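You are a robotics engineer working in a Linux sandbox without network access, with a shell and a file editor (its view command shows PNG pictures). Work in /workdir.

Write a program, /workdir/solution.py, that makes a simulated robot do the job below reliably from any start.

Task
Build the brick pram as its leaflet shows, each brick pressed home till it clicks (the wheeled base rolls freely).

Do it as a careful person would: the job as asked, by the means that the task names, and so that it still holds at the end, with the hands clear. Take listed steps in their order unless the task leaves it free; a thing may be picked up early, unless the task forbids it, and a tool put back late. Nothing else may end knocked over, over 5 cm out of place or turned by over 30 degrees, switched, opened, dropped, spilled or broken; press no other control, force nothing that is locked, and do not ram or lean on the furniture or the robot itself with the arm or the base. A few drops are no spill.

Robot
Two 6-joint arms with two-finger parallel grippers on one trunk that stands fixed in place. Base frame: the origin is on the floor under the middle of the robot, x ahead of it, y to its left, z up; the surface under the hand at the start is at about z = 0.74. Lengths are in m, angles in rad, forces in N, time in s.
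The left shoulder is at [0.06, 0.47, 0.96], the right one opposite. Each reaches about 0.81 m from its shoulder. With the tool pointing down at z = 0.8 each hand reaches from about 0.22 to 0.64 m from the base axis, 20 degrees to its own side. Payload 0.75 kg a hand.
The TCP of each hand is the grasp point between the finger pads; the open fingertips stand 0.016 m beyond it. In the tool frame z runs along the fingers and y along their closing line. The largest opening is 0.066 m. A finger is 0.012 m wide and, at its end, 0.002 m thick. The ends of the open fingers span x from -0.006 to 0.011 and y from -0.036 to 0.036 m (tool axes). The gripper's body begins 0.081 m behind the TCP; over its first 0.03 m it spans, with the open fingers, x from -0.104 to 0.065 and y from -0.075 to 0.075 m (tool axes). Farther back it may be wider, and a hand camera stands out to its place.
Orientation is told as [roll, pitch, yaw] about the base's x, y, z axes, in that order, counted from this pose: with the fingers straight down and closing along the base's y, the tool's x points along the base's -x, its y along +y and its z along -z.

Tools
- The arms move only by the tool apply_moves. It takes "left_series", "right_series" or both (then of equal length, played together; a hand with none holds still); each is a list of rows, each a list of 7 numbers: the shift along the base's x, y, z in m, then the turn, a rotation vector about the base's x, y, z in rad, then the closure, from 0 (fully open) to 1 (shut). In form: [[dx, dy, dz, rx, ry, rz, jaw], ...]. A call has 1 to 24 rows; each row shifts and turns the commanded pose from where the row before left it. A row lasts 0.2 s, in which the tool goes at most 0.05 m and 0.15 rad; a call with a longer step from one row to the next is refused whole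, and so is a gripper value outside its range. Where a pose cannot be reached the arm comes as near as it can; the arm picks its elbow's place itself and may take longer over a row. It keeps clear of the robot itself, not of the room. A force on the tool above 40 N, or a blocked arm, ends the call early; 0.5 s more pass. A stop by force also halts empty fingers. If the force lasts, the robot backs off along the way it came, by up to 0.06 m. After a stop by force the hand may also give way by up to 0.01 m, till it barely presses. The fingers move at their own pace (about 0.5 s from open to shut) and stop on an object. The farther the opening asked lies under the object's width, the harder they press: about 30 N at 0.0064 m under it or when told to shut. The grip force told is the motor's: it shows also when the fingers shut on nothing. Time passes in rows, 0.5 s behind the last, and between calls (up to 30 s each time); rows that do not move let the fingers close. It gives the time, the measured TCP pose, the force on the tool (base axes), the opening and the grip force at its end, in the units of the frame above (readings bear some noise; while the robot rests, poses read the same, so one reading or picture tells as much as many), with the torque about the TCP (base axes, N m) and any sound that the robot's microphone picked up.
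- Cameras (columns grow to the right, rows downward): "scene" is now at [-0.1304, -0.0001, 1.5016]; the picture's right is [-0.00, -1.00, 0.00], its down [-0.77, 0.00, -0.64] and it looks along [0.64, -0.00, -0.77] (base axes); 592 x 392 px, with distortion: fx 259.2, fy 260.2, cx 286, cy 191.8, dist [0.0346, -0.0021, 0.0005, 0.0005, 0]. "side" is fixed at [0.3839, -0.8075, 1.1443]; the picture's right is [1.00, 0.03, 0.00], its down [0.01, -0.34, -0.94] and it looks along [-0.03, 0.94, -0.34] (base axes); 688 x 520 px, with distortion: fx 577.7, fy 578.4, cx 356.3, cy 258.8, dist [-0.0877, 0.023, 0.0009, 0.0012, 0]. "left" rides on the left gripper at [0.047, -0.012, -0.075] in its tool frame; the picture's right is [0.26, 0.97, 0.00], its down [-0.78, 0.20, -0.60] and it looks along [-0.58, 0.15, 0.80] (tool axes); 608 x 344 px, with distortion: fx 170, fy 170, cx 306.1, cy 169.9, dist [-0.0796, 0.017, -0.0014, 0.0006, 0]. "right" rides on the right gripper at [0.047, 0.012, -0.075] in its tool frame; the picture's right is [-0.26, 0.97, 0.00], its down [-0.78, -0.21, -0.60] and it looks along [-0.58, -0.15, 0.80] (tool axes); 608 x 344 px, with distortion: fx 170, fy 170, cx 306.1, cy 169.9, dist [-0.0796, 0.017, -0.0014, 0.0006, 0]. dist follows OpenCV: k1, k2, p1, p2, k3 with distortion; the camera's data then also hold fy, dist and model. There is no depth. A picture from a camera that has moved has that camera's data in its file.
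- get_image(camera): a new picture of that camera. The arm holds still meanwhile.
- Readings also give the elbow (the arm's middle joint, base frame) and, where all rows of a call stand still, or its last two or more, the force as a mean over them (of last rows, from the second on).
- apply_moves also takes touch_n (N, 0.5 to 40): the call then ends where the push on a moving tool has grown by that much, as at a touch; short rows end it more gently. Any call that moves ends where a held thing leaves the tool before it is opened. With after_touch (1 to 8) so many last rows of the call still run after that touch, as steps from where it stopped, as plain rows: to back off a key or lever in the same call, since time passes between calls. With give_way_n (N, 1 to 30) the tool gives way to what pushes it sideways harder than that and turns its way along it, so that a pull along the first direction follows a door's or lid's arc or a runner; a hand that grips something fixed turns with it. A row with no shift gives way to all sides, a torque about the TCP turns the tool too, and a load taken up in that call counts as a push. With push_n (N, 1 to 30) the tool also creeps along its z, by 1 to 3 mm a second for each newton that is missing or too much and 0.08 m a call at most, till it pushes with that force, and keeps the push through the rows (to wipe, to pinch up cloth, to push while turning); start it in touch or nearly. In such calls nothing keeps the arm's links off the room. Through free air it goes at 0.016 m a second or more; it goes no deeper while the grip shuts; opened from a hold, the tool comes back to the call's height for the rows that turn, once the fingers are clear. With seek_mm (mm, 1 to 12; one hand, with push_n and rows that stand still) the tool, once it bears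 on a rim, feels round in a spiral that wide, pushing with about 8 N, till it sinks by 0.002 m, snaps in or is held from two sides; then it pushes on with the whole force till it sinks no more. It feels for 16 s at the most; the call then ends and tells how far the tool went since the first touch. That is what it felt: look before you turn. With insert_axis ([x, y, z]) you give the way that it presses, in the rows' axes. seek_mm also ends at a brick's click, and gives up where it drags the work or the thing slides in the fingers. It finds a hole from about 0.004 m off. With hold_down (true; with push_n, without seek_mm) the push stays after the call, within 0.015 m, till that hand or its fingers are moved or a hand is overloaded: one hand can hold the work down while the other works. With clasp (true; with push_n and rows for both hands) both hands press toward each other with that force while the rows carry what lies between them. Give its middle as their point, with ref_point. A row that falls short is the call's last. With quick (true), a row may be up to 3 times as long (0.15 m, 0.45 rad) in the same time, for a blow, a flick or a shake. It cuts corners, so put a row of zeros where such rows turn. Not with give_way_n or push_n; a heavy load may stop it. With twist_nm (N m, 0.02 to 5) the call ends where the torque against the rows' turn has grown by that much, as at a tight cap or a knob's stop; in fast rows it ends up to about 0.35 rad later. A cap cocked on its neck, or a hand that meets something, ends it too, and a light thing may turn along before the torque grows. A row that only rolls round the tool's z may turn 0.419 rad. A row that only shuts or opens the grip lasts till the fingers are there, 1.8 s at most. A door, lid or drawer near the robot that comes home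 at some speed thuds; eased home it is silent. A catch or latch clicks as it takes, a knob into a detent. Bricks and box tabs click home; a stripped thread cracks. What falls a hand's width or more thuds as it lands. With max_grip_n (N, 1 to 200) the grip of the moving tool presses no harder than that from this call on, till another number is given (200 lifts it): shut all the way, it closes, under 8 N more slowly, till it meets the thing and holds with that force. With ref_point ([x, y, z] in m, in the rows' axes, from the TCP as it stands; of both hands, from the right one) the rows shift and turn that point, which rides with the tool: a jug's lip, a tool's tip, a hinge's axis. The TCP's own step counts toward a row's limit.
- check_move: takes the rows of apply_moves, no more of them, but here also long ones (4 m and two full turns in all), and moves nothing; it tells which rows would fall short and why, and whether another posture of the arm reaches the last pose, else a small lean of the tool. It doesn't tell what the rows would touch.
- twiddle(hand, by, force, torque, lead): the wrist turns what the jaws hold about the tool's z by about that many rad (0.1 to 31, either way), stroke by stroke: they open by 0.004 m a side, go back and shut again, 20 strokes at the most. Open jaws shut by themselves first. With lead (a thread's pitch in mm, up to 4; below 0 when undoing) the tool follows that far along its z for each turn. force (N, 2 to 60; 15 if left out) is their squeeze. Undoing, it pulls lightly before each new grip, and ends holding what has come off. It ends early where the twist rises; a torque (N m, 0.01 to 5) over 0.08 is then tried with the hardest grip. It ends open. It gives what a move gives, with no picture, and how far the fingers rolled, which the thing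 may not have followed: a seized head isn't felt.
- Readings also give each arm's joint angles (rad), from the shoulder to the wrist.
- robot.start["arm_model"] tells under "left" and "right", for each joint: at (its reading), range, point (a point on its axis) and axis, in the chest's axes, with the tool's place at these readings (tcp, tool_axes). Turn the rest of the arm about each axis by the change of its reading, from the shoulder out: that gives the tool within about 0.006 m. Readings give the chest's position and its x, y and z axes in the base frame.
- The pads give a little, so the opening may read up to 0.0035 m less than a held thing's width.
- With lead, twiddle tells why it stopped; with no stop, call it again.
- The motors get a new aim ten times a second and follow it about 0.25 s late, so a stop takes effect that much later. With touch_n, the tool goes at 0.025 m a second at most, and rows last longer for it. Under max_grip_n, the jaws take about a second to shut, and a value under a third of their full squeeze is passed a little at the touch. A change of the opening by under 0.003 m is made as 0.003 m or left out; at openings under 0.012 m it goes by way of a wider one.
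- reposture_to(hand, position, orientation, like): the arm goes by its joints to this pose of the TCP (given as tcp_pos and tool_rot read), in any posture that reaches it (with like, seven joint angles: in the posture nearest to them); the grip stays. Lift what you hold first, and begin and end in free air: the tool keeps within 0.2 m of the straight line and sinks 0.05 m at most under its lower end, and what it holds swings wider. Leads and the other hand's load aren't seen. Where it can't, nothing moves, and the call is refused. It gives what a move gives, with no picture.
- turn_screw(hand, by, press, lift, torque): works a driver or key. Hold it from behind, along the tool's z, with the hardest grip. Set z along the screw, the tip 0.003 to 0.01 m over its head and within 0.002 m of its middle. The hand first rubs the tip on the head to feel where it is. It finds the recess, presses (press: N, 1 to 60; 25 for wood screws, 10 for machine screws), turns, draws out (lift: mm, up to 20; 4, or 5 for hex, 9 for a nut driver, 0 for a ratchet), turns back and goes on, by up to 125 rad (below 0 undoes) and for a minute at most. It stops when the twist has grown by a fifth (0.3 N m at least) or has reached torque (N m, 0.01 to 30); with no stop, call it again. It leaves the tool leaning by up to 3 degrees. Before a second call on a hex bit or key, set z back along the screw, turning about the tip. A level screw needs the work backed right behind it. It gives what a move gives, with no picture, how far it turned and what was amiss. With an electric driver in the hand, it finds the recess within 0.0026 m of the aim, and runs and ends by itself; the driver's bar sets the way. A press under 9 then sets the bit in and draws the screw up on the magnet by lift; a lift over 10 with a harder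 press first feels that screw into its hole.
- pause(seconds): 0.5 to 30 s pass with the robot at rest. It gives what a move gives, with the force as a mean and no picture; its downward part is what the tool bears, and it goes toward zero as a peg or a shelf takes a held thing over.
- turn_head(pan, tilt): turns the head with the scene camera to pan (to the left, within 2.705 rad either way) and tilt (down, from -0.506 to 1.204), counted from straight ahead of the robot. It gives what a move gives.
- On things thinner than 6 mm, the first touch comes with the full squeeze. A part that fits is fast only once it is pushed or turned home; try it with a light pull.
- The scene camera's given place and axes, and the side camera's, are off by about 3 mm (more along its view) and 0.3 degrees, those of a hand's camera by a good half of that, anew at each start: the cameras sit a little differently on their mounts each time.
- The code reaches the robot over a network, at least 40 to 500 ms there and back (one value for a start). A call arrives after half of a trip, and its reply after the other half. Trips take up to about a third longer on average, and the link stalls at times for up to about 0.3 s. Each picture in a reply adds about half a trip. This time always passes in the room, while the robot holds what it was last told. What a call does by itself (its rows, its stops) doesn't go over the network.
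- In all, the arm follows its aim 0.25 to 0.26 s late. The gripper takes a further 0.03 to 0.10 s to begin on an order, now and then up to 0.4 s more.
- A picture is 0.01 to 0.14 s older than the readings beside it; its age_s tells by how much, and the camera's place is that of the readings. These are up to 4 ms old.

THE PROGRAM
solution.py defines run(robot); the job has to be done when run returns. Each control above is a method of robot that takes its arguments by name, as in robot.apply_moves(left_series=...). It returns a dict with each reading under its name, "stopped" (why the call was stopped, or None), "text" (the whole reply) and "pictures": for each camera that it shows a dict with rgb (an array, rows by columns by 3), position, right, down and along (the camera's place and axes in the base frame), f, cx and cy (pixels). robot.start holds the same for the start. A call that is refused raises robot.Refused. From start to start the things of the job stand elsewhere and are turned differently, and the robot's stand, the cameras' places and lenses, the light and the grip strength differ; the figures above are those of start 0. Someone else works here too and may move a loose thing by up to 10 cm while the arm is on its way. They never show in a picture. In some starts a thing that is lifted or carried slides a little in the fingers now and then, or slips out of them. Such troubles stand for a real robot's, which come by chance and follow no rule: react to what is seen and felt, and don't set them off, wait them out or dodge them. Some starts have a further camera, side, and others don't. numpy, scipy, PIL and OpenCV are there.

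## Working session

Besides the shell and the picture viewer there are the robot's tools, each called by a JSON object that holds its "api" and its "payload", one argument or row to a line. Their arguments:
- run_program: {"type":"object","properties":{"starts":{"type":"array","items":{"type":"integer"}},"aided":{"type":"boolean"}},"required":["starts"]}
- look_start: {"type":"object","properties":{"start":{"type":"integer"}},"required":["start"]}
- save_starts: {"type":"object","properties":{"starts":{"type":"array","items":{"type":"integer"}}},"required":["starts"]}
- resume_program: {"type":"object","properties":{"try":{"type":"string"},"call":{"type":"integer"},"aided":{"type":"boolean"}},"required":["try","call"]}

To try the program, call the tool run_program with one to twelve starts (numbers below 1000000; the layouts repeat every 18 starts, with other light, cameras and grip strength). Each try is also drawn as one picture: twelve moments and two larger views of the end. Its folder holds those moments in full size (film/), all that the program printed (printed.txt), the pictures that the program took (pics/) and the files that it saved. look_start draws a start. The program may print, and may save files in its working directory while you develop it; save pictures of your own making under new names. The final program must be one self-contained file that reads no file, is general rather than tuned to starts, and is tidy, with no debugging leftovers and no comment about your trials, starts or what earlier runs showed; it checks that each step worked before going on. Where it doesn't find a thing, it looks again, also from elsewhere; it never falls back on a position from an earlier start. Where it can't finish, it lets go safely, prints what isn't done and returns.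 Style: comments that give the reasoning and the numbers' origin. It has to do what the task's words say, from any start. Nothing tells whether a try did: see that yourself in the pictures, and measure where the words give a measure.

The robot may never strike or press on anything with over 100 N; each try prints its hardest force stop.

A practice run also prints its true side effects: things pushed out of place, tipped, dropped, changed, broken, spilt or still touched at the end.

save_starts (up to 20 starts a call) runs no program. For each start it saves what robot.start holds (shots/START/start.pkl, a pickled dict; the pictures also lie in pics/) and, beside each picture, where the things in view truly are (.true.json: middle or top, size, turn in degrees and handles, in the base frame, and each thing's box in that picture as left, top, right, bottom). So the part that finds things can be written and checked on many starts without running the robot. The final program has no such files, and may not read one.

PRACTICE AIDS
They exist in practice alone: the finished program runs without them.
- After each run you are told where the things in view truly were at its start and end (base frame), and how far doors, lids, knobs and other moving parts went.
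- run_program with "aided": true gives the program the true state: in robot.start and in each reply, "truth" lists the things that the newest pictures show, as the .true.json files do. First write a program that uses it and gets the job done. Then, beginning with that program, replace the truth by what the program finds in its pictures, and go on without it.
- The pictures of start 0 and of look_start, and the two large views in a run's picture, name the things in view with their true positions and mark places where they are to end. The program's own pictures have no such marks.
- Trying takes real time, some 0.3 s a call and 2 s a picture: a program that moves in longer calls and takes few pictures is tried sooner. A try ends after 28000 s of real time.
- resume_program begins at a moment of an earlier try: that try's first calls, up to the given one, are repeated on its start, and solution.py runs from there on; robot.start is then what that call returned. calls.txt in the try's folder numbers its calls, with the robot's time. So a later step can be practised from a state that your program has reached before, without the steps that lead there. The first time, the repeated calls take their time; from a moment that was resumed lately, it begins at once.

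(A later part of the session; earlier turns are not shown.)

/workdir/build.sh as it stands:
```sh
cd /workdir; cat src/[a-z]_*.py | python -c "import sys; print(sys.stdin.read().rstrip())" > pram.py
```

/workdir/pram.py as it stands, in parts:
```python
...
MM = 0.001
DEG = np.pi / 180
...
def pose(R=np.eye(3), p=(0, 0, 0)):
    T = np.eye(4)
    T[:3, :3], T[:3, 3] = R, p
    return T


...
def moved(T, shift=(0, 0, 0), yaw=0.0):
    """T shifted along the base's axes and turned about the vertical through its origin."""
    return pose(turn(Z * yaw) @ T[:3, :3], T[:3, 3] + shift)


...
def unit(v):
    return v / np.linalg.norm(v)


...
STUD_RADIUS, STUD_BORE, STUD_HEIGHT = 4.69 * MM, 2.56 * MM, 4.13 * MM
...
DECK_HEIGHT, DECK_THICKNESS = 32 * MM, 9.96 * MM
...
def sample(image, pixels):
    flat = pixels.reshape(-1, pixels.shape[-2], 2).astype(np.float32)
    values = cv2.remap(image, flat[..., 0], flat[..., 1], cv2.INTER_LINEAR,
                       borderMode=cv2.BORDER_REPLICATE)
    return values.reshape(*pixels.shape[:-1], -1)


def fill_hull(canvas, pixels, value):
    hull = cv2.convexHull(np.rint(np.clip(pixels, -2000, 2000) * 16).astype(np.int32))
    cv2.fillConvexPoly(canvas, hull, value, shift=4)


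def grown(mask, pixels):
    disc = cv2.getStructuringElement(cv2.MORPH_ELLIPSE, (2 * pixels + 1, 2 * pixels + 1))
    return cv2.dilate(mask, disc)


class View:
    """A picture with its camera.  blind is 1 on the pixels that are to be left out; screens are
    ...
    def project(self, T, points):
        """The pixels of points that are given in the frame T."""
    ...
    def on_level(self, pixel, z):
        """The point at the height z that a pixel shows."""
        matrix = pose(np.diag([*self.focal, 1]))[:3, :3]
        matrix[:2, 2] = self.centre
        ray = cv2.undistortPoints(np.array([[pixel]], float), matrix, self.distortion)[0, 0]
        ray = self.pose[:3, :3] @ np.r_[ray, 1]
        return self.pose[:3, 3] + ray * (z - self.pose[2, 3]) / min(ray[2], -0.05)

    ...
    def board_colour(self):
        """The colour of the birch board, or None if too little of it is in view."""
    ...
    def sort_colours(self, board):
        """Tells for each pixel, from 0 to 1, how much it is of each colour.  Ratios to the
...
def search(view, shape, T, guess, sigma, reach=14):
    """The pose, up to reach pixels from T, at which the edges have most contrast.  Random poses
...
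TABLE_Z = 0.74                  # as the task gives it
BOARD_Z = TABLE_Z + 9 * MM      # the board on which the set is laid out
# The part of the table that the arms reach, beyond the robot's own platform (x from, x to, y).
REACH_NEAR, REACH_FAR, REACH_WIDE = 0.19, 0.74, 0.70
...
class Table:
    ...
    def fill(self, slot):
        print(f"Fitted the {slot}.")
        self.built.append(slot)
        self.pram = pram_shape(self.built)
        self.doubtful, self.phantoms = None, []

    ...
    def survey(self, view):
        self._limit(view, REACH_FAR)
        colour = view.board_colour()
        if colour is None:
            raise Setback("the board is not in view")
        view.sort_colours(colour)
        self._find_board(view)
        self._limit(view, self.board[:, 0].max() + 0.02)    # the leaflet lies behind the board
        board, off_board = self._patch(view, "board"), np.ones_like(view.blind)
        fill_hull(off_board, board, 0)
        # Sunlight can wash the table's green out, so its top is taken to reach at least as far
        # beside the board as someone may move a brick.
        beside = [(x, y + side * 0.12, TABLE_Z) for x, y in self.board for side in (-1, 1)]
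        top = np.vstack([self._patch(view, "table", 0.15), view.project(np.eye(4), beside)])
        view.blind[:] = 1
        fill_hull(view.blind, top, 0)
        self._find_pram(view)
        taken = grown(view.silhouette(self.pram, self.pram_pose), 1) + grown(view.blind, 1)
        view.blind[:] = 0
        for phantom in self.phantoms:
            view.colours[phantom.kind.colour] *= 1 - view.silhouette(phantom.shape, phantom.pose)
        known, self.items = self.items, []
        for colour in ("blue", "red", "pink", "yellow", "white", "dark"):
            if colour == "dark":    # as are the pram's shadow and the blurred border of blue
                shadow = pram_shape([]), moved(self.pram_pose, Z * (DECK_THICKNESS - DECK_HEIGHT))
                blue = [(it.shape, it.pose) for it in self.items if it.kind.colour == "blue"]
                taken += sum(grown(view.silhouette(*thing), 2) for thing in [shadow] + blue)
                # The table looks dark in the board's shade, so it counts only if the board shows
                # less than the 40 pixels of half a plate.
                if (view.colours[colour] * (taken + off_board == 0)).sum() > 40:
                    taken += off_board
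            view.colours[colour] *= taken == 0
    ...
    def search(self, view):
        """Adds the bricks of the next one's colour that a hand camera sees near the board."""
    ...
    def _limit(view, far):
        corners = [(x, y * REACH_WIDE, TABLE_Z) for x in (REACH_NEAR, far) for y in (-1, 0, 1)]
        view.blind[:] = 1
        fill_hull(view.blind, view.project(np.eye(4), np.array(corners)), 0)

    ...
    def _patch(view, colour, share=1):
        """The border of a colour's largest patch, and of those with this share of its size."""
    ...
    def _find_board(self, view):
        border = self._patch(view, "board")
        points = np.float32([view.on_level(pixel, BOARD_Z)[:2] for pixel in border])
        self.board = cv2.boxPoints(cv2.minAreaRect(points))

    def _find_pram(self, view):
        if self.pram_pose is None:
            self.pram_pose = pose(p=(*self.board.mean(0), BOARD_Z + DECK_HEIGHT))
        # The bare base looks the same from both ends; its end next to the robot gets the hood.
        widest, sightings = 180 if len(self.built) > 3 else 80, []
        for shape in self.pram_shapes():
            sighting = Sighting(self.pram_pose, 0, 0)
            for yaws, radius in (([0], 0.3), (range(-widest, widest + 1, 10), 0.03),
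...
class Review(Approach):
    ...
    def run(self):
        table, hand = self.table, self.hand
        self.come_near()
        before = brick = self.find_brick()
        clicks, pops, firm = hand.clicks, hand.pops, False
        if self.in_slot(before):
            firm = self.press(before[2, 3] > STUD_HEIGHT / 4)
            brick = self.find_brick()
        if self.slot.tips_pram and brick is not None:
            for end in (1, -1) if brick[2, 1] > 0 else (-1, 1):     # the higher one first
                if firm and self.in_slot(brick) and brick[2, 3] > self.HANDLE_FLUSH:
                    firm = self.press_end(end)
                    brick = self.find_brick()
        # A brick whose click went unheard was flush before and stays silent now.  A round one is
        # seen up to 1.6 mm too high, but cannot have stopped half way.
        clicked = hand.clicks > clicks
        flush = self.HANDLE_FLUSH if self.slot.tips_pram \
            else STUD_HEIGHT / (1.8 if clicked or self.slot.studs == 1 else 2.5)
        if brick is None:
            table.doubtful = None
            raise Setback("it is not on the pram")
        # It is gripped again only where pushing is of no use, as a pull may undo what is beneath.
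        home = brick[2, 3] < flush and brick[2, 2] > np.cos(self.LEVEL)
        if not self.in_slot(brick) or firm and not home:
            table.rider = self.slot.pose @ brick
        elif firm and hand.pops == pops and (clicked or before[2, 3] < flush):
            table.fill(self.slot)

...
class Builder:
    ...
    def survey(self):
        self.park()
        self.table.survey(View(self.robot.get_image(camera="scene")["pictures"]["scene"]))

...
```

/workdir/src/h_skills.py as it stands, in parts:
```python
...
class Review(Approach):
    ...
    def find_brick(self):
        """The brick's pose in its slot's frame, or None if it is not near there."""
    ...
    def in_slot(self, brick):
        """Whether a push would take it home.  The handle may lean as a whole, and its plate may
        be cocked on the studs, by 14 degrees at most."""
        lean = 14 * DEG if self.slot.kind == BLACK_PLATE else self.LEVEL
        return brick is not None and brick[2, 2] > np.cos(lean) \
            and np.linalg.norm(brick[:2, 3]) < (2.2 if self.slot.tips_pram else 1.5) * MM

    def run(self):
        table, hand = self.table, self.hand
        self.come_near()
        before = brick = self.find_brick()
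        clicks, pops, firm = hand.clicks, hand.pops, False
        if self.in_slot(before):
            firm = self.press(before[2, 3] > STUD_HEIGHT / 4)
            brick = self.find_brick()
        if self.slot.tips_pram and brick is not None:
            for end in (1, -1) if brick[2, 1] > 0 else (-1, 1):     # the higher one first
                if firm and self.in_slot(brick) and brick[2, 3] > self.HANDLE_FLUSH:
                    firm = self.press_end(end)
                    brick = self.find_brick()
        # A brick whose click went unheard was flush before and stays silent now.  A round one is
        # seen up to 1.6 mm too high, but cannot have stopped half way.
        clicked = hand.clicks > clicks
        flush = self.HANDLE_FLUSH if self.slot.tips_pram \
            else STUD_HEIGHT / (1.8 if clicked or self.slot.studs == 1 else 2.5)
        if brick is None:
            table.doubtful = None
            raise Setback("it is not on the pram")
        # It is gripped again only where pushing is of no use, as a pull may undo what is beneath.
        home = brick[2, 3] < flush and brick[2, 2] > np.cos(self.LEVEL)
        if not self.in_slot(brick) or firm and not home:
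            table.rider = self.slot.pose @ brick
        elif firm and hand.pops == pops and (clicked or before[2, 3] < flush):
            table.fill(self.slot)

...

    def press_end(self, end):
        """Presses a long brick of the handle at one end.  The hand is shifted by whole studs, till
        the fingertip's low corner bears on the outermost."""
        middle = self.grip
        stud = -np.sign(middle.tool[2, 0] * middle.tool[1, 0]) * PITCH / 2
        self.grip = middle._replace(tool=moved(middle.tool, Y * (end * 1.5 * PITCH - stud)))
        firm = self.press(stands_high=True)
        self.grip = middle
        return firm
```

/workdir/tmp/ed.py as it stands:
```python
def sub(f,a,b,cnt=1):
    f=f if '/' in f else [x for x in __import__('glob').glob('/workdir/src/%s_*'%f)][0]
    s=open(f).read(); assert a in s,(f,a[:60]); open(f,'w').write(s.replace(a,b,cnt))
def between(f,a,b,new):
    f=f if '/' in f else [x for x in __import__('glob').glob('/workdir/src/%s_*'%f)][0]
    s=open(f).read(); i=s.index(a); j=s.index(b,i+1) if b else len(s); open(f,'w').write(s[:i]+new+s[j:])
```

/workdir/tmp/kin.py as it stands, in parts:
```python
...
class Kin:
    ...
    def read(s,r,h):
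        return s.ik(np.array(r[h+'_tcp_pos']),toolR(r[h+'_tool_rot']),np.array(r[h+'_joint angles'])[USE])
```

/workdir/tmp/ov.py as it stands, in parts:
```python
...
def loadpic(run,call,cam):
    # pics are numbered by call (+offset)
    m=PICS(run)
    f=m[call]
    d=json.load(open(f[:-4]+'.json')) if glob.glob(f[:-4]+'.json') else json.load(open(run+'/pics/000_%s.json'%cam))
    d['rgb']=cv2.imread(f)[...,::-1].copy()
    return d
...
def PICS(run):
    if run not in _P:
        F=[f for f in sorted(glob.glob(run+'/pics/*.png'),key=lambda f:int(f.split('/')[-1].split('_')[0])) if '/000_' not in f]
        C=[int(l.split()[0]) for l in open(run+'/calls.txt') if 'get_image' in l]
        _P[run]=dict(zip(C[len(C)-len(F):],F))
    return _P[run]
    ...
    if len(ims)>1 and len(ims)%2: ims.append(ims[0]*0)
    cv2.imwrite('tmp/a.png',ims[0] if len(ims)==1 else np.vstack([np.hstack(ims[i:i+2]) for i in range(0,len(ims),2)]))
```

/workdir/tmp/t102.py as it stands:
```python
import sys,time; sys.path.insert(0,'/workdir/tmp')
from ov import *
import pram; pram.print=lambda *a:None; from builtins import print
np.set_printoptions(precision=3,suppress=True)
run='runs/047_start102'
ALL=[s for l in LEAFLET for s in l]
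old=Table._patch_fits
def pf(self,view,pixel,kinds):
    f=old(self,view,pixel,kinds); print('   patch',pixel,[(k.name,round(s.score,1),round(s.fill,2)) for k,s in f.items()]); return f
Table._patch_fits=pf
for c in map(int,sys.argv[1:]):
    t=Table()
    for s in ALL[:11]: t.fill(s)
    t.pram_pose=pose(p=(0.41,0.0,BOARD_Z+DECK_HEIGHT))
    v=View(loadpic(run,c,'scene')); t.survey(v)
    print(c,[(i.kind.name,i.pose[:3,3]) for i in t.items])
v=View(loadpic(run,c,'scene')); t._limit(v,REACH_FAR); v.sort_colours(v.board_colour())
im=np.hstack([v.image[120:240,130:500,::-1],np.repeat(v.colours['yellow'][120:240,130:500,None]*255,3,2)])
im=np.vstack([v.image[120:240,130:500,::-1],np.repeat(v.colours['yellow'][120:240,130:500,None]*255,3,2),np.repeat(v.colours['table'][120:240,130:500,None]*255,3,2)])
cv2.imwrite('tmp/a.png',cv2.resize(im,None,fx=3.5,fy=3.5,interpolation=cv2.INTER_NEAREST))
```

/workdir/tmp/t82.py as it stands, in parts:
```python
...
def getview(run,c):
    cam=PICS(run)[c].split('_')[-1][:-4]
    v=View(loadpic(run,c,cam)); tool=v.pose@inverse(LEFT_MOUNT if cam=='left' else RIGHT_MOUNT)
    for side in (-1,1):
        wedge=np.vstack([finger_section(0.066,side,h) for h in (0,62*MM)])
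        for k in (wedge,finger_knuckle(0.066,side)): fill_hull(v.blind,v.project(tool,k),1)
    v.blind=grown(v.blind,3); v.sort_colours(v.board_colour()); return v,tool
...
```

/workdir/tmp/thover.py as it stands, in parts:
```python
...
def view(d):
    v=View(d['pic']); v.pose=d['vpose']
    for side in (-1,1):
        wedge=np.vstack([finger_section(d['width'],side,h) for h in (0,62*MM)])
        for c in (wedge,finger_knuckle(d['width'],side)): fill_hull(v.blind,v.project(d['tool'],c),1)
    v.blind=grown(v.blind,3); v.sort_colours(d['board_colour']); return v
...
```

```bash
cd /workdir; grep -v "step \|urge\|mount" runs/048_start103/trace.txt | cut -c1-200 | head -150
```

```text
  survey 1063 2/2 worst 5mm 2deg pram -3 1 2deg; yellow 1x4->yellow 1x4 d78 y1
== call 1063 real 6s: left wheeled base -> [40.   0.  57.6] tilt -26 camside [-0.   0.9] stretch 521
    1064 near entry 0.0 level True  lean [0. 0. 0.] bias [0. 0. 0.]
   1067 find_brick  -0.24   0.10   1.96  -2.08   0.20   0.47
    1070 pick   0.67   1.28   7.57   0.12   0.09  -0.25  lean 3.1 -1.3 sup 0.73
    1073 pick  -0.20  -0.62   8.50  -0.31   0.08   0.13  lean 3.1 -1.3 sup 0.73
       sink 3.0 swing 0.0
       push 4 read 6.9 drift 0.6 -0.1 -0.3
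       push 6.5 read 9.8 drift 0.8 0.4 -0.9
       push 8.5 read 14.0 drift 1.3 0.4 -1.0
       push 14 read 18.6 drift 1.9 0.2 -1.1
   1090 find_brick  -0.19   0.22   1.40  -1.78  -1.02   0.33
    1093 pick  -0.22   2.83   4.20  -0.33  -0.29   0.16  lean 3.3 -1.2 sup 0.72
    1095 pick   0.71   0.86   7.87  -0.17  -0.13   0.09  lean 3.3 -1.2 sup 0.72
       sink 3.0 swing 0.0
       push 4 read 9.7 drift 0.8 0.4 -0.6
       push 6.5 read 10.9 drift 0.9 0.4 -1.3
       push 8.5 read 16.7 drift 3.3 0.3 -1.6
       push 14 read 18.6 drift 2.6 0.3 -1.7
   1108 find_brick  -0.24   0.17   1.69  -1.87  -1.12   0.15
    1111 pick   0.41  -2.00   9.39  -0.02   0.83  -0.02  lean 3.2 -0.7 sup 0.72
    1115 pick  -0.49  -1.37   7.34  -0.24   0.31   0.18  lean 3.2 -0.7 sup 0.71
       sink 3.0 swing 0.0
       push 4 read 6.3 drift 0.3 -0.3 -0.3
       push 6.5 read 7.4 drift 0.9 -0.2 -0.4
       push 8.5 read 11.0 drift 1.2 -0.1 -0.5
       push 14 read 15.7 drift 1.3 -0.2 -0.7
   1131 find_brick  -0.36   0.17   1.77  -2.28  -0.38  -0.10
  survey 1134 2/2 worst 5mm 2deg pram -4 2 0deg; yellow 1x4->yellow 1x4 d86 y2
== call 1134 real 206s: right yellow 1x4 -> [40.   0.  57.6] tilt 28 camside [0.  0.9] stretch 537
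    1135 near entry 12.6 level False  lean [0. 0. 0.] bias [0. 0. 0.]
    1138 pick  -1.11   0.36  21.32  -1.70  -0.61   0.08  lean 0.0 0.0 sup 0.84
    1141 pick  -1.80   0.76  -3.50  -0.84  -0.15  -0.06  lean 0.0 0.0 sup 0.99
    1144 pick  -0.66  -0.85   1.38  -0.31   0.32  -0.58  lean 0.0 0.0 sup 0.96
    1149 gap   -0.00   0.02   2.68  -4.01   2.81   0.68 load -3.2  held  -0.20   0.62  -1.64   0.16   0.04   1.03  tip -0.8 -0.8  T 748/2 822/2 822/3 841/4 sup 0.97 0.84
    1151 gap   -0.15  -0.05   3.03  -4.11   4.27   0.06 load -1.7  held  -0.18   0.57  -1.71   0.01  -0.06   1.12  tip -0.4 -2.8  T 748/4 824/4 824/5 844/4 sup 0.96 0.82
    1154 gap   -0.15  -0.07   2.99  -4.25   7.39   0.22 load -3.2  held  -0.12   0.47  -1.73  -0.33  -0.19   1.20  tip -0.6 -6.2  T 747/7 827/7 827/7 848/4 sup 0.97 0.80
    lift -> False
       sink 7.9 swing 0.0
    1158 gap    0.74   0.23   3.37  -3.92   0.90   1.12 load  4.1  held  -0.18   0.67  -1.61   0.38  -0.02   0.92  tip -0.8 0.8  T 749/0 819/1 819/2 839/4 sup 0.95 0.43
       push 3 read 7.5 drift -0.2 0.1 -0.2
    1160 gap    0.54   0.22   3.18  -4.13   0.93   1.13 load  7.2  held  -0.24   0.63  -1.57   0.23   0.21   0.99  tip -0.7 1.0  T 749/0 819/1 819/2 839/5 sup 0.94 0.79
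    press -> False
  survey 1167 2/2 worst 5mm 2deg pram -5 2 -1deg; yellow 1x4->yellow 1x4 d85 y1
== call 1167 real 304s: right wheeled base -> [40.   0.  57.6] tilt -26 camside [-0.1 -0.9] stretch 528
    1169 near entry 0.0 level True  lean [0. 0. 0.] bias [-3.464  2.573  0.448]
   1170 find_brick   0.34   0.09   3.67  -1.14   0.07   1.06
    1173 pick   0.18   0.46   8.38   0.19  -0.11  -0.18  lean 0.9 -0.4 sup 0.72
       sink 3.0 swing 0.0
       push 4 read 6.7 drift 0.8 -0.0 -0.3
       push 6.5 read 9.6 drift 0.1 -0.1 -1.2
       push 8.5 read 11.1 drift -0.2 -0.0 -1.2
       push 14 read 17.2 drift -0.4 -0.0 -1.2
   1187 find_brick   0.36   0.36   3.34  -2.46   0.45   1.18
    1190 pick   0.76  -0.28   7.05   0.13  -0.74  -0.23  lean 0.9 -0.2 sup 0.69
       sink 3.0 swing 0.0
       push 4 read 6.3 drift -0.1 -0.1 -1.4
       push 6.5 read 12.2 drift 0.6 0.1 -1.5
       push 8.5 read 13.3 drift 1.6 0.1 -1.7
       push 14 read 17.9 drift 1.5 0.1 -1.8
   1204 find_brick   0.30   0.56   2.88  -3.23   1.01   0.73
    1207 pick   2.14  -0.02   6.59   1.27   3.17  -1.56  lean 1.2 -0.1 sup 0.72
    1209 pick   1.58  -0.72   6.72   0.33  -0.21   0.16  lean 1.2 -0.1 sup 0.67
    1212 pick  -1.62  -0.42   6.67  -0.19  -1.35   0.57  lean 1.2 -0.1 sup 0.59
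       sink 3.0 swing 0.0
     !! 1218 apply_moves ['heard: pop']
       push 4 read 14.1 drift 0.0 0.4 -1.6
     !! 1220 apply_moves ['heard: click']
       push 6.5 read 16.6 drift 0.5 0.4 -1.7
       push 8.5 read 18.8 drift -0.1 0.3 -1.7
       push 14 read 18.6 drift -0.4 0.3 -1.7
  survey 1232 1/2 worst 5mm 2deg pram -3 3 3deg
== call 1232 real 494s: left wheeled base -> [40.   0.  57.6] tilt -26 camside [-0.   0.9] stretch 578
    1233 near entry 0.0 level True  lean [ 3.925 -1.263 -0.02 ] bias [-17.194  -4.315  -8.194]
   1236 find_brick   0.35   0.81   1.61  -2.93   1.42  -0.47
    1239 pick   0.75  -0.34   8.28   0.16  -0.11   0.06  lean 3.4 -1.1 sup 0.71
       sink 3.0 swing 0.0
       push 4 read 6.3 drift 0.3 0.0 -0.2
       push 6.5 read 8.7 drift 0.8 -0.1 -0.4
       push 8.5 read 10.8 drift -0.0 0.0 -1.0
       push 14 read 20.8 drift 0.7 0.0 -1.4
   1253 find_brick  -0.26   0.57   1.00  -2.67  -0.77   0.13
  survey 1256 1/2 worst 5mm 2deg pram -6 3 1deg
== call 1256 real 565s: left wheeled base -> [40.   0.  57.6] tilt -26 camside [-0.   0.9] stretch 575
    1257 near entry 0.0 level True  lean [ 3.566 -1.233 -0.018] bias [-8.723 -3.464 -7.517]
   1258 find_brick  -0.25   0.47   1.02  -2.57  -0.78   0.06
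    1261 pick   2.24  -0.26   7.60   0.28   0.03  -0.00  lean 3.6 -1.1 sup 0.74
    1263 pick  -0.64  -0.87   7.67  -0.41   0.05   0.39  lean 3.6 -1.1 sup 0.75
       sink 3.0 swing 0.0
       push 4 read 6.4 drift 0.3 0.1 -0.2
       push 6.5 read 10.2 drift 0.2 0.1 -0.3
       push 8.5 read 12.5 drift 0.4 0.3 -0.5
       push 14 read 14.6 drift 0.5 0.1 -0.6
   1277 find_brick  -0.21   0.45   0.27  -2.16  -0.98   0.55
  survey 1280 1/1 worst 5mm 2deg pram -4 3 1deg
== call 1280 real 629s: left wheeled base -> None tilt 30 camside [0.9 0. ] stretch 505
    1282 near entry 10.0 level True  lean [ 3.583 -1.078 -0.023] bias [-14.463  -2.254  -7.541]
    1285 pick  -1.11  -0.77  20.38  -0.15  -0.27  -0.01  lean 0.3 -3.3 sup 0.81
    1290 pick   1.05  -0.95  18.33  -0.64   0.01  -0.16  lean 0.3 -3.3 sup 0.79
    1295 pick  -1.40  -1.42  13.93   0.72  -0.32  -0.34  lean 0.3 -3.3 sup 0.84
    1297 pick  -0.36   0.29  14.38  -0.35  -0.12   0.87  lean 0.3 -3.3 sup 0.79
    1300 pick  -0.48  -0.57  14.42   0.96  -0.13  -0.66  lean 0.3 -3.3 sup 0.83
       sink 7.9 swing 0.0
    1302 pick  -1.06   0.64   7.59   0.17   0.02   0.16  lean 0.3 -3.3 sup 0.79
    1304 pick  -0.24  -0.92   1.30   0.05  -0.06   0.05  lean 0.3 -3.3 sup 0.77
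  survey 1319 1/1 worst 5mm 2deg pram -4 4 0deg
== call 1319 real 697s: left black 1x4 plate -> [40.   0.  76.8] tilt 28 camside [ 0.  -0.9] stretch 527
    1320 near entry 4.6 level True  lean [ 0.301 -3.339  0.079] bias [-5.883 -5.143  2.346]
    1323 pick   1.46  -0.42  11.96  -1.00   0.08  -0.21  lean 2.4 1.8 sup 0.99
    1326 pick   0.83  -0.15  -0.34   0.58   0.10  -0.30  lean 2.4 1.8 sup 0.91
    1331 gap    0.31  -2.31  21.62   0.67  -2.29   3.03 load -0.1  held   0.08   0.91   0.81  -0.04   0.23   0.08  tip -0.0 0.0  T 749/0 819/4 819/2 838/5 879/0 sup 0.96 0.71
    1333 gap   -0.35   1.63  14.28   0.56  -0.19   0.02 load -1.5  held   0.09   0.88   0.66   0.15   0.01   0.04  tip -0.0 -0.0  T 749/0 819/4 819/2 838/5 872/2 sup 0.88 0.68
    1335 gap    0.91   0.49   8.43   0.01  -0.69  -0.19 load  1.1  held   0.14   0.94   0.53  -0.01  -0.35  -0.07  tip -0.0 0.0  T 749/0 819/4 819/2 838/5 866/2 sup 0.94 0.73
    1337 gap   -0.15   1.45   7.71   0.39   0.36   0.45 load  0.2  held   0.10   0.90   0.69   0.08   0.24  -0.08  tip 0.0 0.0  T 749/0 819/4 819/2 838/5 865/3 sup 0.98 0.71
    line_up -> True
       sink 2.8 swing 0.0
    1340 gap    0.01   1.38   7.60   0.29   0.16   0.21 load  4.2  held   0.11   0.90   0.66   0.01   0.15  -0.08  tip 0.1 -0.1  T 749/0 819/4 819/2 838/5 865/2 sup 0.95 0.69
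    touch -> False
    1344 gap    0.57   1.96  10.57   0.29  -0.68   0.21 load -2.0  held   0.13   0.94   0.50  -0.20  -0.40  -0.06  tip 0.0 -0.1  T 749/0 819/4 819/2 838/5 868/2 sup 0.86 0.73
    lift -> True
    1347 gap   -0.55   1.98   7.63   0.44  -0.03   0.50 load  0.9  held   0.10   0.87   0.63  -0.24  -0.36  -0.10  tip 0.0 -0.0  T 749/0 819/4 819/2 838/5 865/3 sup 0.88 0.70
    line_up -> True
       sink 2.7 swing 0.0
     !! 1348 apply_moves ['heard: pop']
    1350 gap   -0.74   2.24   5.16   0.35  -0.20   0.69 load  3.7  held   0.12   0.91   0.59  -0.37  -0.68  -0.09  tip -0.0 0.1  T 749/0 820/2 819/2 839/4 863/3 sup 0.87 0.70
    1352 gap   -0.72   2.22   5.33   0.70   0.05   0.75 load  5.5  held   0.08   0.85   0.64  -0.21  -0.15  -0.15  tip 0.0 0.2  T 749/0 820/2 819/2 839/4 863/3 sup 0.95 0.69
    1354 gap   -0.64   2.04   5.01   0.23   0.07   0.55 load  2.8  held   0.07   0.84   0.63  -0.21  -0.23  -0.17  tip 0.4 0.1  T 749/0 820/2 819/2 839/3 863/3 sup 1.00 0.69
    1356 gap   -0.70   1.70   4.38   0.02  -0.03   0.66 load  4.7  held   0.08   0.84   0.61  -0.26  -0.29  -0.10  tip 0.7 -0.0  T 749/1 820/1 819/3 840/3 863/3 sup 1.00 0.72
    1358 gap   -0.79   1.61   3.98  -0.55   0.17   0.66 load  6.5  held   0.08   0.86   0.67  -0.25  -0.25  -0.15  tip 1.2 -0.1  T 749/1 821/1 820/4 841/3 863/3 sup 1.00 0.71
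    slide -> False
    1363 gap    1.12   0.59  12.63  -0.97  -0.71   0.68 load  0.6  held   0.11   0.89   0.73  -0.21  -0.37  -0.11  tip 1.2 -0.1  T 747/8 829/7 828/8 849/3 872/2 sup 0.91 0.66
    1364 gap    1.09   0.56  12.55  -1.03  -0.70   0.71 load  0.6  held   0.09   0.87   0.65  -0.27  -0.36  -0.07  tip 1.2 -0.1  T 747/8 829/7 828/8 850/3 872/2 sup 0.92 0.64
    1365 gap    1.12   0.58  12.51  -1.01  -0.82   0.72 load  0.6  held   0.11   0.89   0.61  -0.26  -0.48  -0.07  tip 1.2 -0.1  T 747/9 830/7 829/9 850/3 873/2 sup 0.95 0.67
    1366 gap    1.10   0.56  12.52  -1.06  -0.81   0.74 load  0.6  held   0.10   0.87   0.61  -0.30  -0.47  -0.05  tip 1.2 -0.1  T 747/9 830/7 829/9 850/3 873/2 sup 0.94 0.69
     !! 1371 apply_moves ['heard: click, pop, click']
  survey 1379 1/1 worst 0mm 0deg pram -6 3 1deg; yellow 1x4->black 1x4 plate d18 y-20
== call 1379 real 896s: left black 1x4 plate -> [40.   0.  76.8] tilt 35 camside [-0.  -0.8] stretch 537
    1381 near entry 4.6 level True  lean [ 0.301 -3.339  0.079] bias [-5.883 -5.143  2.346]
  survey 1391 1/1 worst 0mm 0deg pram -6 3 1deg; yellow 1x4->black 1x4 plate d18 y-17
== call 1391 real 913s: left black 1x4 plate -> [40.   0.  76.8] tilt 35 camside [-0.  -0.8] stretch 537
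    1393 near entry 4.6 level True  lean [ 0.301 -3.339  0.079] bias [-5.883 -5.143  2.346]
  survey 1405 1/1 worst 0mm 0deg pram -6 3 1deg; yellow 1x4->black 1x4 plate d18 y0
== call 1405 real 933s: left black 1x4 plate -> None tilt 40 camside [-0.8 -0. ] stretch 321
    1407 near entry 4.6 level True  lean [ 0.301 -3.339  0.079] bias [-5.883 -5.143  2.346]
  survey 1417 0/1 worst 0mm 0deg pram -6 3 1deg; MISSED yellow round [0.266, 0.166, 0.748]; MISSED yellow 1x4 [0.255, 0.138, 0.748]; MISSED black 1x4 plate [0.243, 0.133, 0.748]
== call 1429 real 967s: left wheeled base -> None tilt 20 camside [0.9 0. ] stretch 473
    1431 near entry 10.0 level True  lean [ 0.301 -3.339  0.079] bias [-5.883 -5.143  2.346]
    1434 pick   0.31   0.00  18.48  -0.11   0.54  -0.15  lean 0.1 -4.0 sup 0.71
    1437 pick  -1.01   0.33  13.04   0.23   0.98  -0.03  lean 0.1 -4.0 sup 0.67
    1441 pick   0.35  -1.15  15.08  -0.16   0.71   0.05  lean 0.1 -4.0 sup 0.72
```

```bash
cd /workdir; python3 - <<'E'
import sys; sys.path.insert(0,'tmp')
from ed import *
sub('h','''        if self.slot.tips_pram and brick is not None:
            for end in (1, -1) if brick[2, 1] > 0 else (-1, 1):     # the higher one first
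                if firm and self.in_slot(brick) and brick[2, 3] > self.HANDLE_FLUSH:
                    firm = self.press_end(end)
                    brick = self.find_brick()
''','')
s=open('src/h_skills.py').read(); s=s[:s.index('\n    def press_end')].rstrip('\n')+'\n\n\n'; open('src/h_skills.py','w').write(s)
E
diff src/h_skills.py src_047/h_skills.py
python3 - <<'E'
import glob,re
# online find_brick values after a press, for the handle's long bricks, where the brick was then accepted
out=[]
for f in sorted(glob.glob('/workdir/runs/0[34]*/trace.txt')):
    if '048' in f: continue
    blocks=open(f).read().split('== call')
    for b in blocks:
        h=b.split('\n')[0]
        if 'wheeled base -> [40.' in h and ('57.6' in h or '76.8' in h) and '>> Fitted' in b:
            v=re.findall(r'find_brick\s+([-\d. ]+)\n',b)
            if v:
                v=list(map(float,v[-1].split())); out.append((round(v[2]+abs(v[3])*0.419,2),v[2],v[3],f.split('/')[3],'1x4' if '57.6' in h else 'plate'))
out.sort(reverse=True); print(len(out)); [print(o) for o in out[:14]]
E
```

```text
521,524c521
<             stopped = hand.push(start, load)
<             if hand.read_pose[2, 3] < start[2, 3] - 12 * MM and not slot.overhangs:
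<                 return True     # deeper than studs and flex allow: the pads have slid down it
<             if stopped or not self.look() or hand.force > 33 \
---
>             if hand.push(start, load) or not self.look() or hand.force > 33 \
556,558d552
<     # The handle's long bricks are seen 0.7 mm high at most when they are home, and about 1.6 mm
<     # when one end is.
<     HANDLE_FLUSH = 1.1 * MM
628,629c622
<         flush = self.HANDLE_FLUSH if self.slot.tips_pram \
<             else STUD_HEIGHT / (1.8 if clicked or self.slot.studs == 1 else 2.5)
---
>         flush = STUD_HEIGHT / (1.8 if clicked or self.slot.studs == 1 else 2.5)
61
(1.73, 1.55, -0.44, '045_start78', '1x4')
(1.28, 1.18, -0.24, '042_start30', '1x4')
(1.25, 1.17, 0.18, '041_start51', 'plate')
(0.93, 0.88, -0.12, '045_start75', '1x4')
(0.92, 0.9, 0.04, '041_start40', '1x4')
(0.9, 0.82, -0.2, '041_start51', '1x4')
(0.85, 0.81, -0.09, '045_start73', '1x4')
(0.85, 0.8, -0.13, '042_start26', '1x4')
(0.64, 0.61, 0.08, '044_start69', 'plate')
(0.62, 0.59, -0.07, '041_start36', '1x4')
(0.56, 0.48, -0.2, '041_start43', '1x4')
(0.56, 0.47, -0.22, '042_start30', 'plate')
(0.49, 0.47, 0.04, '042_start26', 'plate')
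(0.43, 0.43, 0.01, '037_start16', '1x4')
```

```bash
cd /workdir; python3 - <<'E'
import sys; sys.path.insert(0,'tmp')
from ed import *
sub('h','''    # The handle's long bricks are seen 0.7 mm high at most when they are home, and about 1.6 mm
    # when one end is.
    HANDLE_FLUSH = 1.1 * MM
''','''    # A long brick of the handle can click at one end only.  It is then seen to slope along its
    # length by about 2 degrees, and otherwise by under half a degree.
    ONE_ENDED = 1.2 * DEG
''')
sub('h','''        flush = self.HANDLE_FLUSH if self.slot.tips_pram \\
            else STUD_HEIGHT / (1.8 if clicked or self.slot.studs == 1 else 2.5)
''','''        flush = STUD_HEIGHT / (1.8 if clicked or self.slot.studs == 1 else 2.5)
''')
sub('h','''        home = brick[2, 3] < flush and brick[2, 2] > np.cos(self.LEVEL)
''','''        home = brick[2, 3] < flush and brick[2, 2] > np.cos(self.LEVEL) \\
            and not (self.slot.tips_pram and abs(brick[2, 1]) > self.ONE_ENDED)
''')
import glob,re
out=[]
for f in sorted(glob.glob('/workdir/runs/0[34]*/trace.txt')):
    if '048' in f: continue
    for b in open(f).read().split('== call'):
        h=b.split('\n')[0]
        if 'wheeled base -> [40.' in h and ('57.6' in h or '76.8' in h) and '>> Fitted' in b:
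            v=re.findall(r'find_brick\s+([-\d. ]+)\n',b)
            if v: v=list(map(float,v[-1].split())); out.append((abs(v[3]),v[2],f.split('/')[3]))
print(sorted(out)[-5:])
E
sh build.sh; cp pram.py solution.py; awk 'length>100' solution.py | wc -l; cp tmp/solution_047.py tmp/old047.py
cat > tmp/tcmp2.py <<'E'
import sys,time; sys.path.insert(0,'/workdir/tmp')
from ov import *
from builtins import print
import old047 as old, pram as new
cv2.setNumThreads(1); t0=time.time()
for run in sorted(glob.glob('runs/04[67]_start*'),reverse=True)[int(sys.argv[1])::2]:
    m=PICS(run); sc=[c for c in sorted(m) if 'scene' in m[c]]; T=[]
    for mod in (old,new):
        t=mod.Table(); t.survey(mod.View(loadpic(run,sc[0],'scene'))); T.append(t.items)
    diff=[(i.kind.name,i.pose[:2,3].round(3)) for i in T[1] if not any(j.kind.name==i.kind.name and np.linalg.norm(j.pose[:3,3]-i.pose[:3,3])<0.004 for j in T[0])]
    print(run[5:],len(T[0]),len(T[1]),diff,flush=True)
    if time.time()-t0>70: break
E
export OMP_NUM_THREADS=1 OPENBLAS_NUM_THREADS=1; python3 tmp/tcmp2.py 0 > tmp/o0.txt 2>&1 & python3 tmp/tcmp2.py 1 > tmp/o1.txt 2>&1; wait; cat tmp/o0.txt tmp/o1.txt; python3 tmp/t102.py 866 1008 2>&1 | grep -v patch
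```

```text
[(0.24, 1.18, '042_start30'), (0.25, -0.17, '041_start45'), (0.29, -0.39, '045_start76'), (0.29, 0.23, '045_start74'), (0.44, 1.55, '045_start78')]
0
047_start99 14 14 []
047_start96 14 14 []
047_start93 14 14 []
047_start115 14 14 []
047_start103 14 14 []
047_start101 14 14 []
046_start97 14 14 []
046_start91 14 14 []
046_start89 14 14 []
046_start87 14 14 []
046_start85 14 14 []
046_start82 14 14 []
047_start98 14 14 []
047_start95 14 14 []
047_start92 14 14 []
047_start107 14 14 []
047_start102 12 13 [('blue 2x4', array([ 0.49 , -0.319]))]
047_start100 14 14 []
046_start94 14 14 []
046_start90 14 14 []
046_start88 14 14 []
046_start86 14 14 []
046_start84 14 14 []
046_start80 14 14 []
[ WARN:0@1.095] global loadsave.cpp:1063 imwrite_ Unsupported depth image for selected encoder is fallbacked to CV_8U.
866 [('yellow 1x4', array([0.398, 0.192, 0.749])), ('black 1x4 plate', array([0.373, 0.297, 0.749]))]
1008 [('yellow 1x4', array([0.403, 0.199, 0.749])), ('yellow round', array([0.533, 0.02 , 0.749])), ('black 1x4 plate', array([0.373, 0.297, 0.749]))]
```

```bash
cd /workdir; cat > tmp/t105.py <<'E'
import sys,time; sys.path.insert(0,'/workdir/tmp')
from ov import *
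from builtins import print
np.set_printoptions(precision=2,suppress=True,linewidth=200)
ims=[]
for run in sorted(glob.glob('runs/04[4-7]_start*'),reverse=True):
    m=PICS(run); sc=[c for c in sorted(m) if 'scene' in m[c]]
    v=View(loadpic(run,sc[0],'scene')); t=Table(); t._limit(v,REACH_FAR); v.sort_colours(v.board_colour()); t._find_board(v)
    t._limit(v,t.board[:,0].max()+0.02); P=np.array([v.on_level(p,TABLE_Z) for p in t._patch(v,'table',0.15)])
    print(run[5:],'board y %.2f %.2f (%.2f) x %.2f %.2f  table y %.2f %.2f'%(t.board[:,1].min(),t.board[:,1].max(),np.ptp(t.board[:,1]),t.board[:,0].min(),t.board[:,0].max(),P[:,1].min(),P[:,1].max()))
    if '047_start102' in run:
        im=np.vstack([v.image[120:240,60:520,::-1],np.repeat(v.colours['board'][120:240,60:520,None]*255,3,2),np.repeat(v.colours['white'][120:240,60:520,None]*255,3,2)])
        cv2.imwrite('tmp/a.png',cv2.resize(np.uint8(im),None,fx=2.5,fy=2.5,interpolation=cv2.INTER_NEAREST))
E
rm -f tmp/a.png; python3 tmp/t105.py
```

```text
047_start99 board y -0.36 0.40 (0.76) x 0.38 0.69  table y -0.57 0.61
047_start98 board y -0.46 0.30 (0.76) x 0.24 0.54  table y -0.67 0.52
047_start96 board y -0.30 0.45 (0.76) x 0.33 0.64  table y -0.52 0.67
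047_start95 board y -0.42 0.34 (0.77) x 0.33 0.64  table y -0.62 0.57
047_start93 board y -0.40 0.36 (0.76) x 0.29 0.59  table y -0.62 0.57
047_start92 board y -0.36 0.40 (0.76) x 0.33 0.63  table y -0.57 0.61
047_start115 board y -0.46 0.30 (0.76) x 0.24 0.54  table y -0.67 0.52
047_start107 board y -0.31 0.46 (0.77) x 0.25 0.57  table y -0.53 0.66
047_start103 board y -0.51 0.26 (0.76) x 0.28 0.59  table y -0.70 0.47
047_start102 board y -0.28 0.41 (0.69) x 0.33 0.64  table y -0.39 0.62
047_start101 board y -0.40 0.36 (0.76) x 0.39 0.70  table y -0.62 0.57
047_start100 board y -0.41 0.36 (0.76) x 0.34 0.64  table y -0.62 0.57
046_start97 board y -0.46 0.30 (0.76) x 0.23 0.53  table y -0.67 0.51
046_start94 board y -0.41 0.35 (0.76) x 0.28 0.59  table y -0.63 0.56
046_start91 board y -0.41 0.36 (0.77) x 0.28 0.60  table y -0.63 0.56
046_start90 board y -0.36 0.41 (0.77) x 0.23 0.56  table y -0.57 0.62
046_start89 board y -0.32 0.46 (0.77) x 0.24 0.57  table y -0.53 0.67
046_start88 board y -0.31 0.45 (0.76) x 0.28 0.59  table y -0.53 0.67
046_start87 board y -0.32 0.43 (0.76) x 0.28 0.58  table y -0.52 0.66
046_start86 board y -0.40 0.35 (0.75) x 0.33 0.64  table y -0.62 0.56
046_start85 board y -0.51 0.26 (0.76) x 0.29 0.59  table y -0.70 0.47
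046_start84 board y -0.35 0.41 (0.77) x 0.34 0.65  table y -0.56 0.62
046_start82 board y -0.41 0.35 (0.76) x 0.34 0.65  table y -0.62 0.57
046_start80 board y -0.45 0.31 (0.76) x 0.23 0.54  table y -0.67 0.52
045_start83 board y -0.41 0.35 (0.76) x 0.38 0.69  table y -0.62 0.57
045_start81 board y -0.36 0.40 (0.76) x 0.38 0.70  table y -0.58 0.61
045_start79 board y -0.46 0.30 (0.76) x 0.24 0.54  table y -0.68 0.51
045_start78 board y -0.31 0.45 (0.77) x 0.33 0.65  table y -0.52 0.67
045_start77 board y -0.43 0.33 (0.76) x 0.32 0.63  table y -0.63 0.56
045_start76 board y -0.41 0.36 (0.77) x 0.28 0.59  table y -0.62 0.57
045_start75 board y -0.42 0.35 (0.77) x 0.29 0.60  table y -0.63 0.57
045_start74 board y -0.36 0.40 (0.77) x 0.34 0.65  table y -0.58 0.62
045_start73 board y -0.41 0.36 (0.77) x 0.28 0.60  table y -0.62 0.57
045_start72 board y -0.36 0.41 (0.77) x 0.23 0.56  table y -0.57 0.62
044_start69 board y -0.33 0.43 (0.76) x 0.28 0.59  table y -0.53 0.67
044_start68 board y -0.41 0.36 (0.77) x 0.34 0.65  table y -0.63 0.57
044_start65 board y -0.41 0.36 (0.77) x 0.39 0.70  table y -0.63 0.57
044_start64 board y -0.41 0.35 (0.76) x 0.34 0.65  table y -0.62 0.57
044_start63 board y -0.36 0.40 (0.76) x 0.38 0.68  table y -0.57 0.61
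044_start61 board y -0.45 0.31 (0.76) x 0.23 0.54  table y -0.66 0.52
044_start60 board y -0.32 0.44 (0.76) x 0.33 0.65  table y -0.53 0.66
044_start59 board y -0.42 0.34 (0.77) x 0.33 0.64  table y -0.62 0.57
044_start56 board y -0.36 0.40 (0.76) x 0.34 0.64  table y -0.57 0.61
044_start55 board y -0.40 0.37 (0.77) x 0.28 0.60  table y -0.61 0.58
```

View /workdir/tmp/a.png

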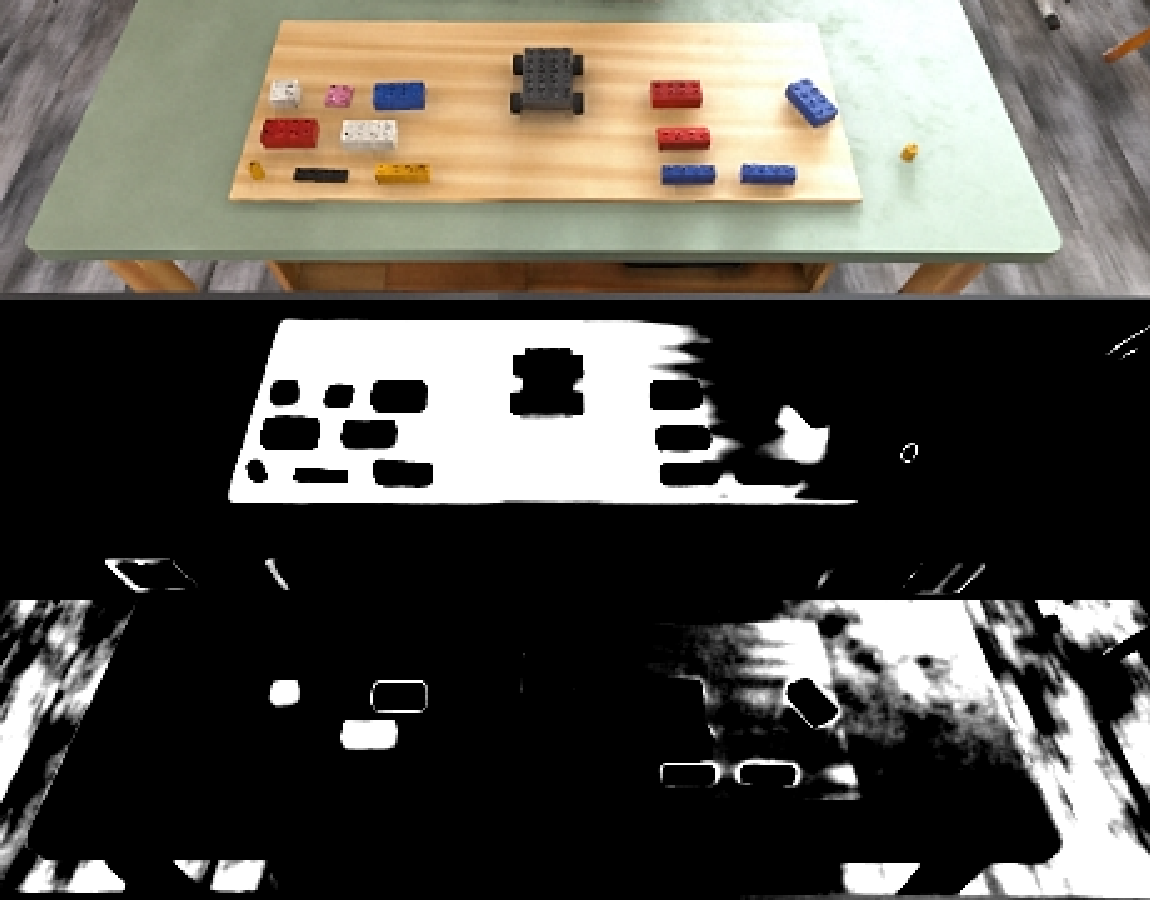

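```bash
cd /workdir; python3 - <<'E'
import sys; sys.path.insert(0,'tmp')
from ed import *
sub('d','''# The part of the table that the arms reach''','''BOARD_LENGTH, BESIDE_BOARD = 0.76, 0.18     # as measured; the table goes on for 0.2 m at each end
# The part of the table that the arms reach''')
sub('d','''        board, off_board = self._patch(view, "board"), np.ones_like(view.blind)
        fill_hull(off_board, board, 0)
        # Sunlight can wash the table's green out, so its top is taken to reach at least as far
        # beside the board as someone may move a brick.
        beside = [(x, y + side * 0.12, TABLE_Z) for x, y in self.board for side in (-1, 1)]
''','''        off_board = np.ones_like(view.blind)
        fill_hull(off_board, self._patch(view, "board"), 0)
        # Beside the board the table counts even where sunlight has washed its green out.
        beside = [(x, y + side * BESIDE_BOARD, TABLE_Z) for x, y in self.board for side in (-1, 1)]
''')
sub('d','''        self.board = cv2.boxPoints(cv2.minAreaRect(points))
''','''        self.board = cv2.boxPoints(cv2.minAreaRect(points))
        # If it is seen too short, sunlight has washed out its brighter end.
        ends = np.argsort(self.board[:, 1]).reshape(2, 2)
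        pixels = view.project(pose(p=Z * BOARD_Z), np.c_[self.board, np.zeros(4)])
        dim, bright = ends[np.argsort(sample(view.smooth, pixels)[ends].sum((1, 2)))]
        along = self.board[bright].mean(0) - self.board[dim].mean(0)
        if np.linalg.norm(along) < BOARD_LENGTH - 0.02:
            self.board[bright] += unit(along) * BOARD_LENGTH - along
''')
E
sh build.sh; cp pram.py solution.py; awk 'length>100' solution.py | wc -l
cat > tmp/t106.py <<'E'
import sys,time; sys.path.insert(0,'/workdir/tmp')
from ov import *
from builtins import print
run='runs/047_start102'; m=PICS(run)
for c in [c for c in sorted(m) if 'scene' in m[c]][::3]:
    v=View(loadpic(run,c,'scene')); t=Table(); t._limit(v,REACH_FAR); v.sort_colours(v.board_colour()); t._find_board(v); print(c,t.board.min(0).round(2),t.board.max(0).round(2),end=' | ')
E
export OMP_NUM_THREADS=1 OPENBLAS_NUM_THREADS=1; python3 tmp/t106.py; python3 tmp/tcmp2.py 0 > tmp/o0.txt 2>&1 & python3 tmp/tcmp2.py 1 > tmp/o1.txt 2>&1; wait; echo; cat tmp/o0.txt tmp/o1.txt | grep -v "14 14 \[\]"; python3 tmp/t102.py 866 1008 2>&1 | grep -v patch
```

```text
0
6 [ 0.33 -0.36] [0.64 0.41] | 166 [ 0.33 -0.36] [0.64 0.41] | 287 [ 0.33 -0.36] [0.64 0.41] | 434 [ 0.34 -0.36] [0.64 0.4 ] | 571 [ 0.33 -0.36] [0.64 0.4 ] | 688 [ 0.34 -0.36] [0.64 0.4 ] | 866 [ 0.34 -0.36] [0.64 0.4 ] | 976 [ 0.34 -0.36] [0.64 0.4 ] | 1018 [ 0.34 -0.36] [0.64 0.4 ] | 1223 [ 0.33 -0.36] [0.64 0.4 ] | 1260 [ 0.34 -0.36] [0.64 0.4 ] | 1292 [ 0.34 -0.36] [0.64 0.4 ] | 
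047_start102 12 14 [('blue 2x4', array([ 0.483, -0.315])), ('yellow round', array([ 0.408, -0.424])), ('white 2x2', array([ 0.527, -0.457]))]
[ WARN:0@1.177] global loadsave.cpp:1063 imwrite_ Unsupported depth image for selected encoder is fallbacked to CV_8U.
866 [('yellow 1x4', array([0.398, 0.192, 0.749])), ('yellow round', array([ 0.407, -0.423,  0.74 ])), ('black 1x4 plate', array([0.373, 0.297, 0.749]))]
1008 [('yellow 1x4', array([0.403, 0.199, 0.749])), ('yellow round', array([0.533, 0.02 , 0.749])), ('black 1x4 plate', array([0.373, 0.297, 0.749]))]
```

```bash
cd /workdir; python3 - <<'E'
import sys; sys.path.insert(0,'tmp')
from ed import *
between('d','''        off_board = np.ones_like(view.blind)''','''        self._find_pram(view)''','''        board, table = self._patch(view, "board"), self._patch(view, "table", 0.15)
        off_board, washed_out = np.ones_like(view.blind), np.ones_like(view.blind)
        fill_hull(off_board, board, 0)
        fill_hull(washed_out, np.vstack([table, board]), 0)
        # Beside the board the table counts even where sunlight has washed its green out.
        beside = [(x, y + side * BESIDE_BOARD, TABLE_Z) for x, y in self.board for side in (-1, 1)]
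        view.blind[:] = 1
        fill_hull(view.blind, np.vstack([table, view.project(np.eye(4), beside)]), 0)
''')
sub('d','''            if colour == "dark":    # as are''','''            if colour == "white":   # as is the table where it is washed out
                taken += grown(washed_out, 1)
            if colour == "dark":    # as are''')
E
sh build.sh; cp pram.py solution.py; awk 'length>100' solution.py | wc -l
export OMP_NUM_THREADS=1 OPENBLAS_NUM_THREADS=1; python3 tmp/tcmp2.py 0 > tmp/o0.txt 2>&1 & python3 tmp/tcmp2.py 1 > tmp/o1.txt 2>&1; wait; cat tmp/o0.txt tmp/o1.txt | wc -l; cat tmp/o0.txt tmp/o1.txt | grep -v "14 14 \[\]"; python3 tmp/t102.py 866 2>&1 | grep -v patch
python3 - <<'E'
import sys; sys.path.insert(0,'/workdir/tmp')
from t82 import *
# inspected items go through survey and hand search without error
run='runs/047_start102'; t=Table()
for s in ALL[:11]: t.fill(s)
t.pram_pose=pose(p=(0.41,0.0,BOARD_Z+DECK_HEIGHT)); t.survey(View(loadpic(run,866,'scene')))
for i in t.items: i.inspected=True; i.pose=moved(i.pose,(0.005,0.02,0))
t.survey(View(loadpic(run,866,'scene'))); print([(i.kind.name,i.pose[:2,3]*1e3) for i in t.items])
for c in (669,671,679,681,980,1011):
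    try: v,_=getview(run,c)
    except Exception as e: print(c,repr(e)); continue
    t.search(v); print(c,[(i.kind.name,i.pose[:2,3]*1e3) for i in t.items])
E
cp -r src src_049; cp solution.py tmp/solution_049.py
```

```text
0
24
047_start102 12 14 [('blue 2x4', array([ 0.483, -0.315])), ('yellow round', array([ 0.408, -0.424]))]
[ WARN:0@0.671] global loadsave.cpp:1063 imwrite_ Unsupported depth image for selected encoder is fallbacked to CV_8U.
866 [('yellow 1x4', array([0.398, 0.192, 0.749])), ('yellow round', array([ 0.407, -0.423,  0.74 ])), ('black 1x4 plate', array([0.373, 0.297, 0.749]))]
Fitted the blue 2x4 of step 2.
Fitted the white 2x4 of step 2.
Fitted the blue 2x4 of step 2.
Fitted the pink 2x2 plate of step 3.
Fitted the white 2x2 of step 3.
Fitted the blue 1x4 of step 4.
Fitted the blue 1x4 of step 4.
Fitted the red 2x4 of step 5.
Fitted the red 2x4 of step 6.
Fitted the red slope of step 7.
Fitted the yellow round of step 8.
[('yellow 1x4', array([399.2, 193.2])), ('yellow round', array([ 412.2, -403.2])), ('black 1x4 plate', array([374.3, 298.6]))]
669 [('yellow 1x4', array([369.5, 195.7])), ('yellow round', array([ 412.2, -403.2])), ('black 1x4 plate', array([374.3, 298.6]))]
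671 [('yellow 1x4', array([369.5, 195.7])), ('yellow round', array([ 412.2, -403.2])), ('black 1x4 plate', array([374.3, 298.6]))]
679 [('yellow 1x4', array([369.5, 195.7])), ('yellow round', array([ 412.2, -403.2])), ('black 1x4 plate', array([374.3, 298.6]))]
681 [('yellow 1x4', array([367.5, 188.5])), ('yellow round', array([ 412.2, -403.2])), ('black 1x4 plate', array([374.3, 298.6]))]
980 [('yellow 1x4', array([367.5, 188.5])), ('yellow round', array([ 412.2, -403.2])), ('black 1x4 plate', array([374.3, 298.6]))]
1011 [('yellow 1x4', array([367.5, 188.5])), ('yellow round', array([ 412.2, -403.2])), ('black 1x4 plate', array([374.3, 298.6]))]
```

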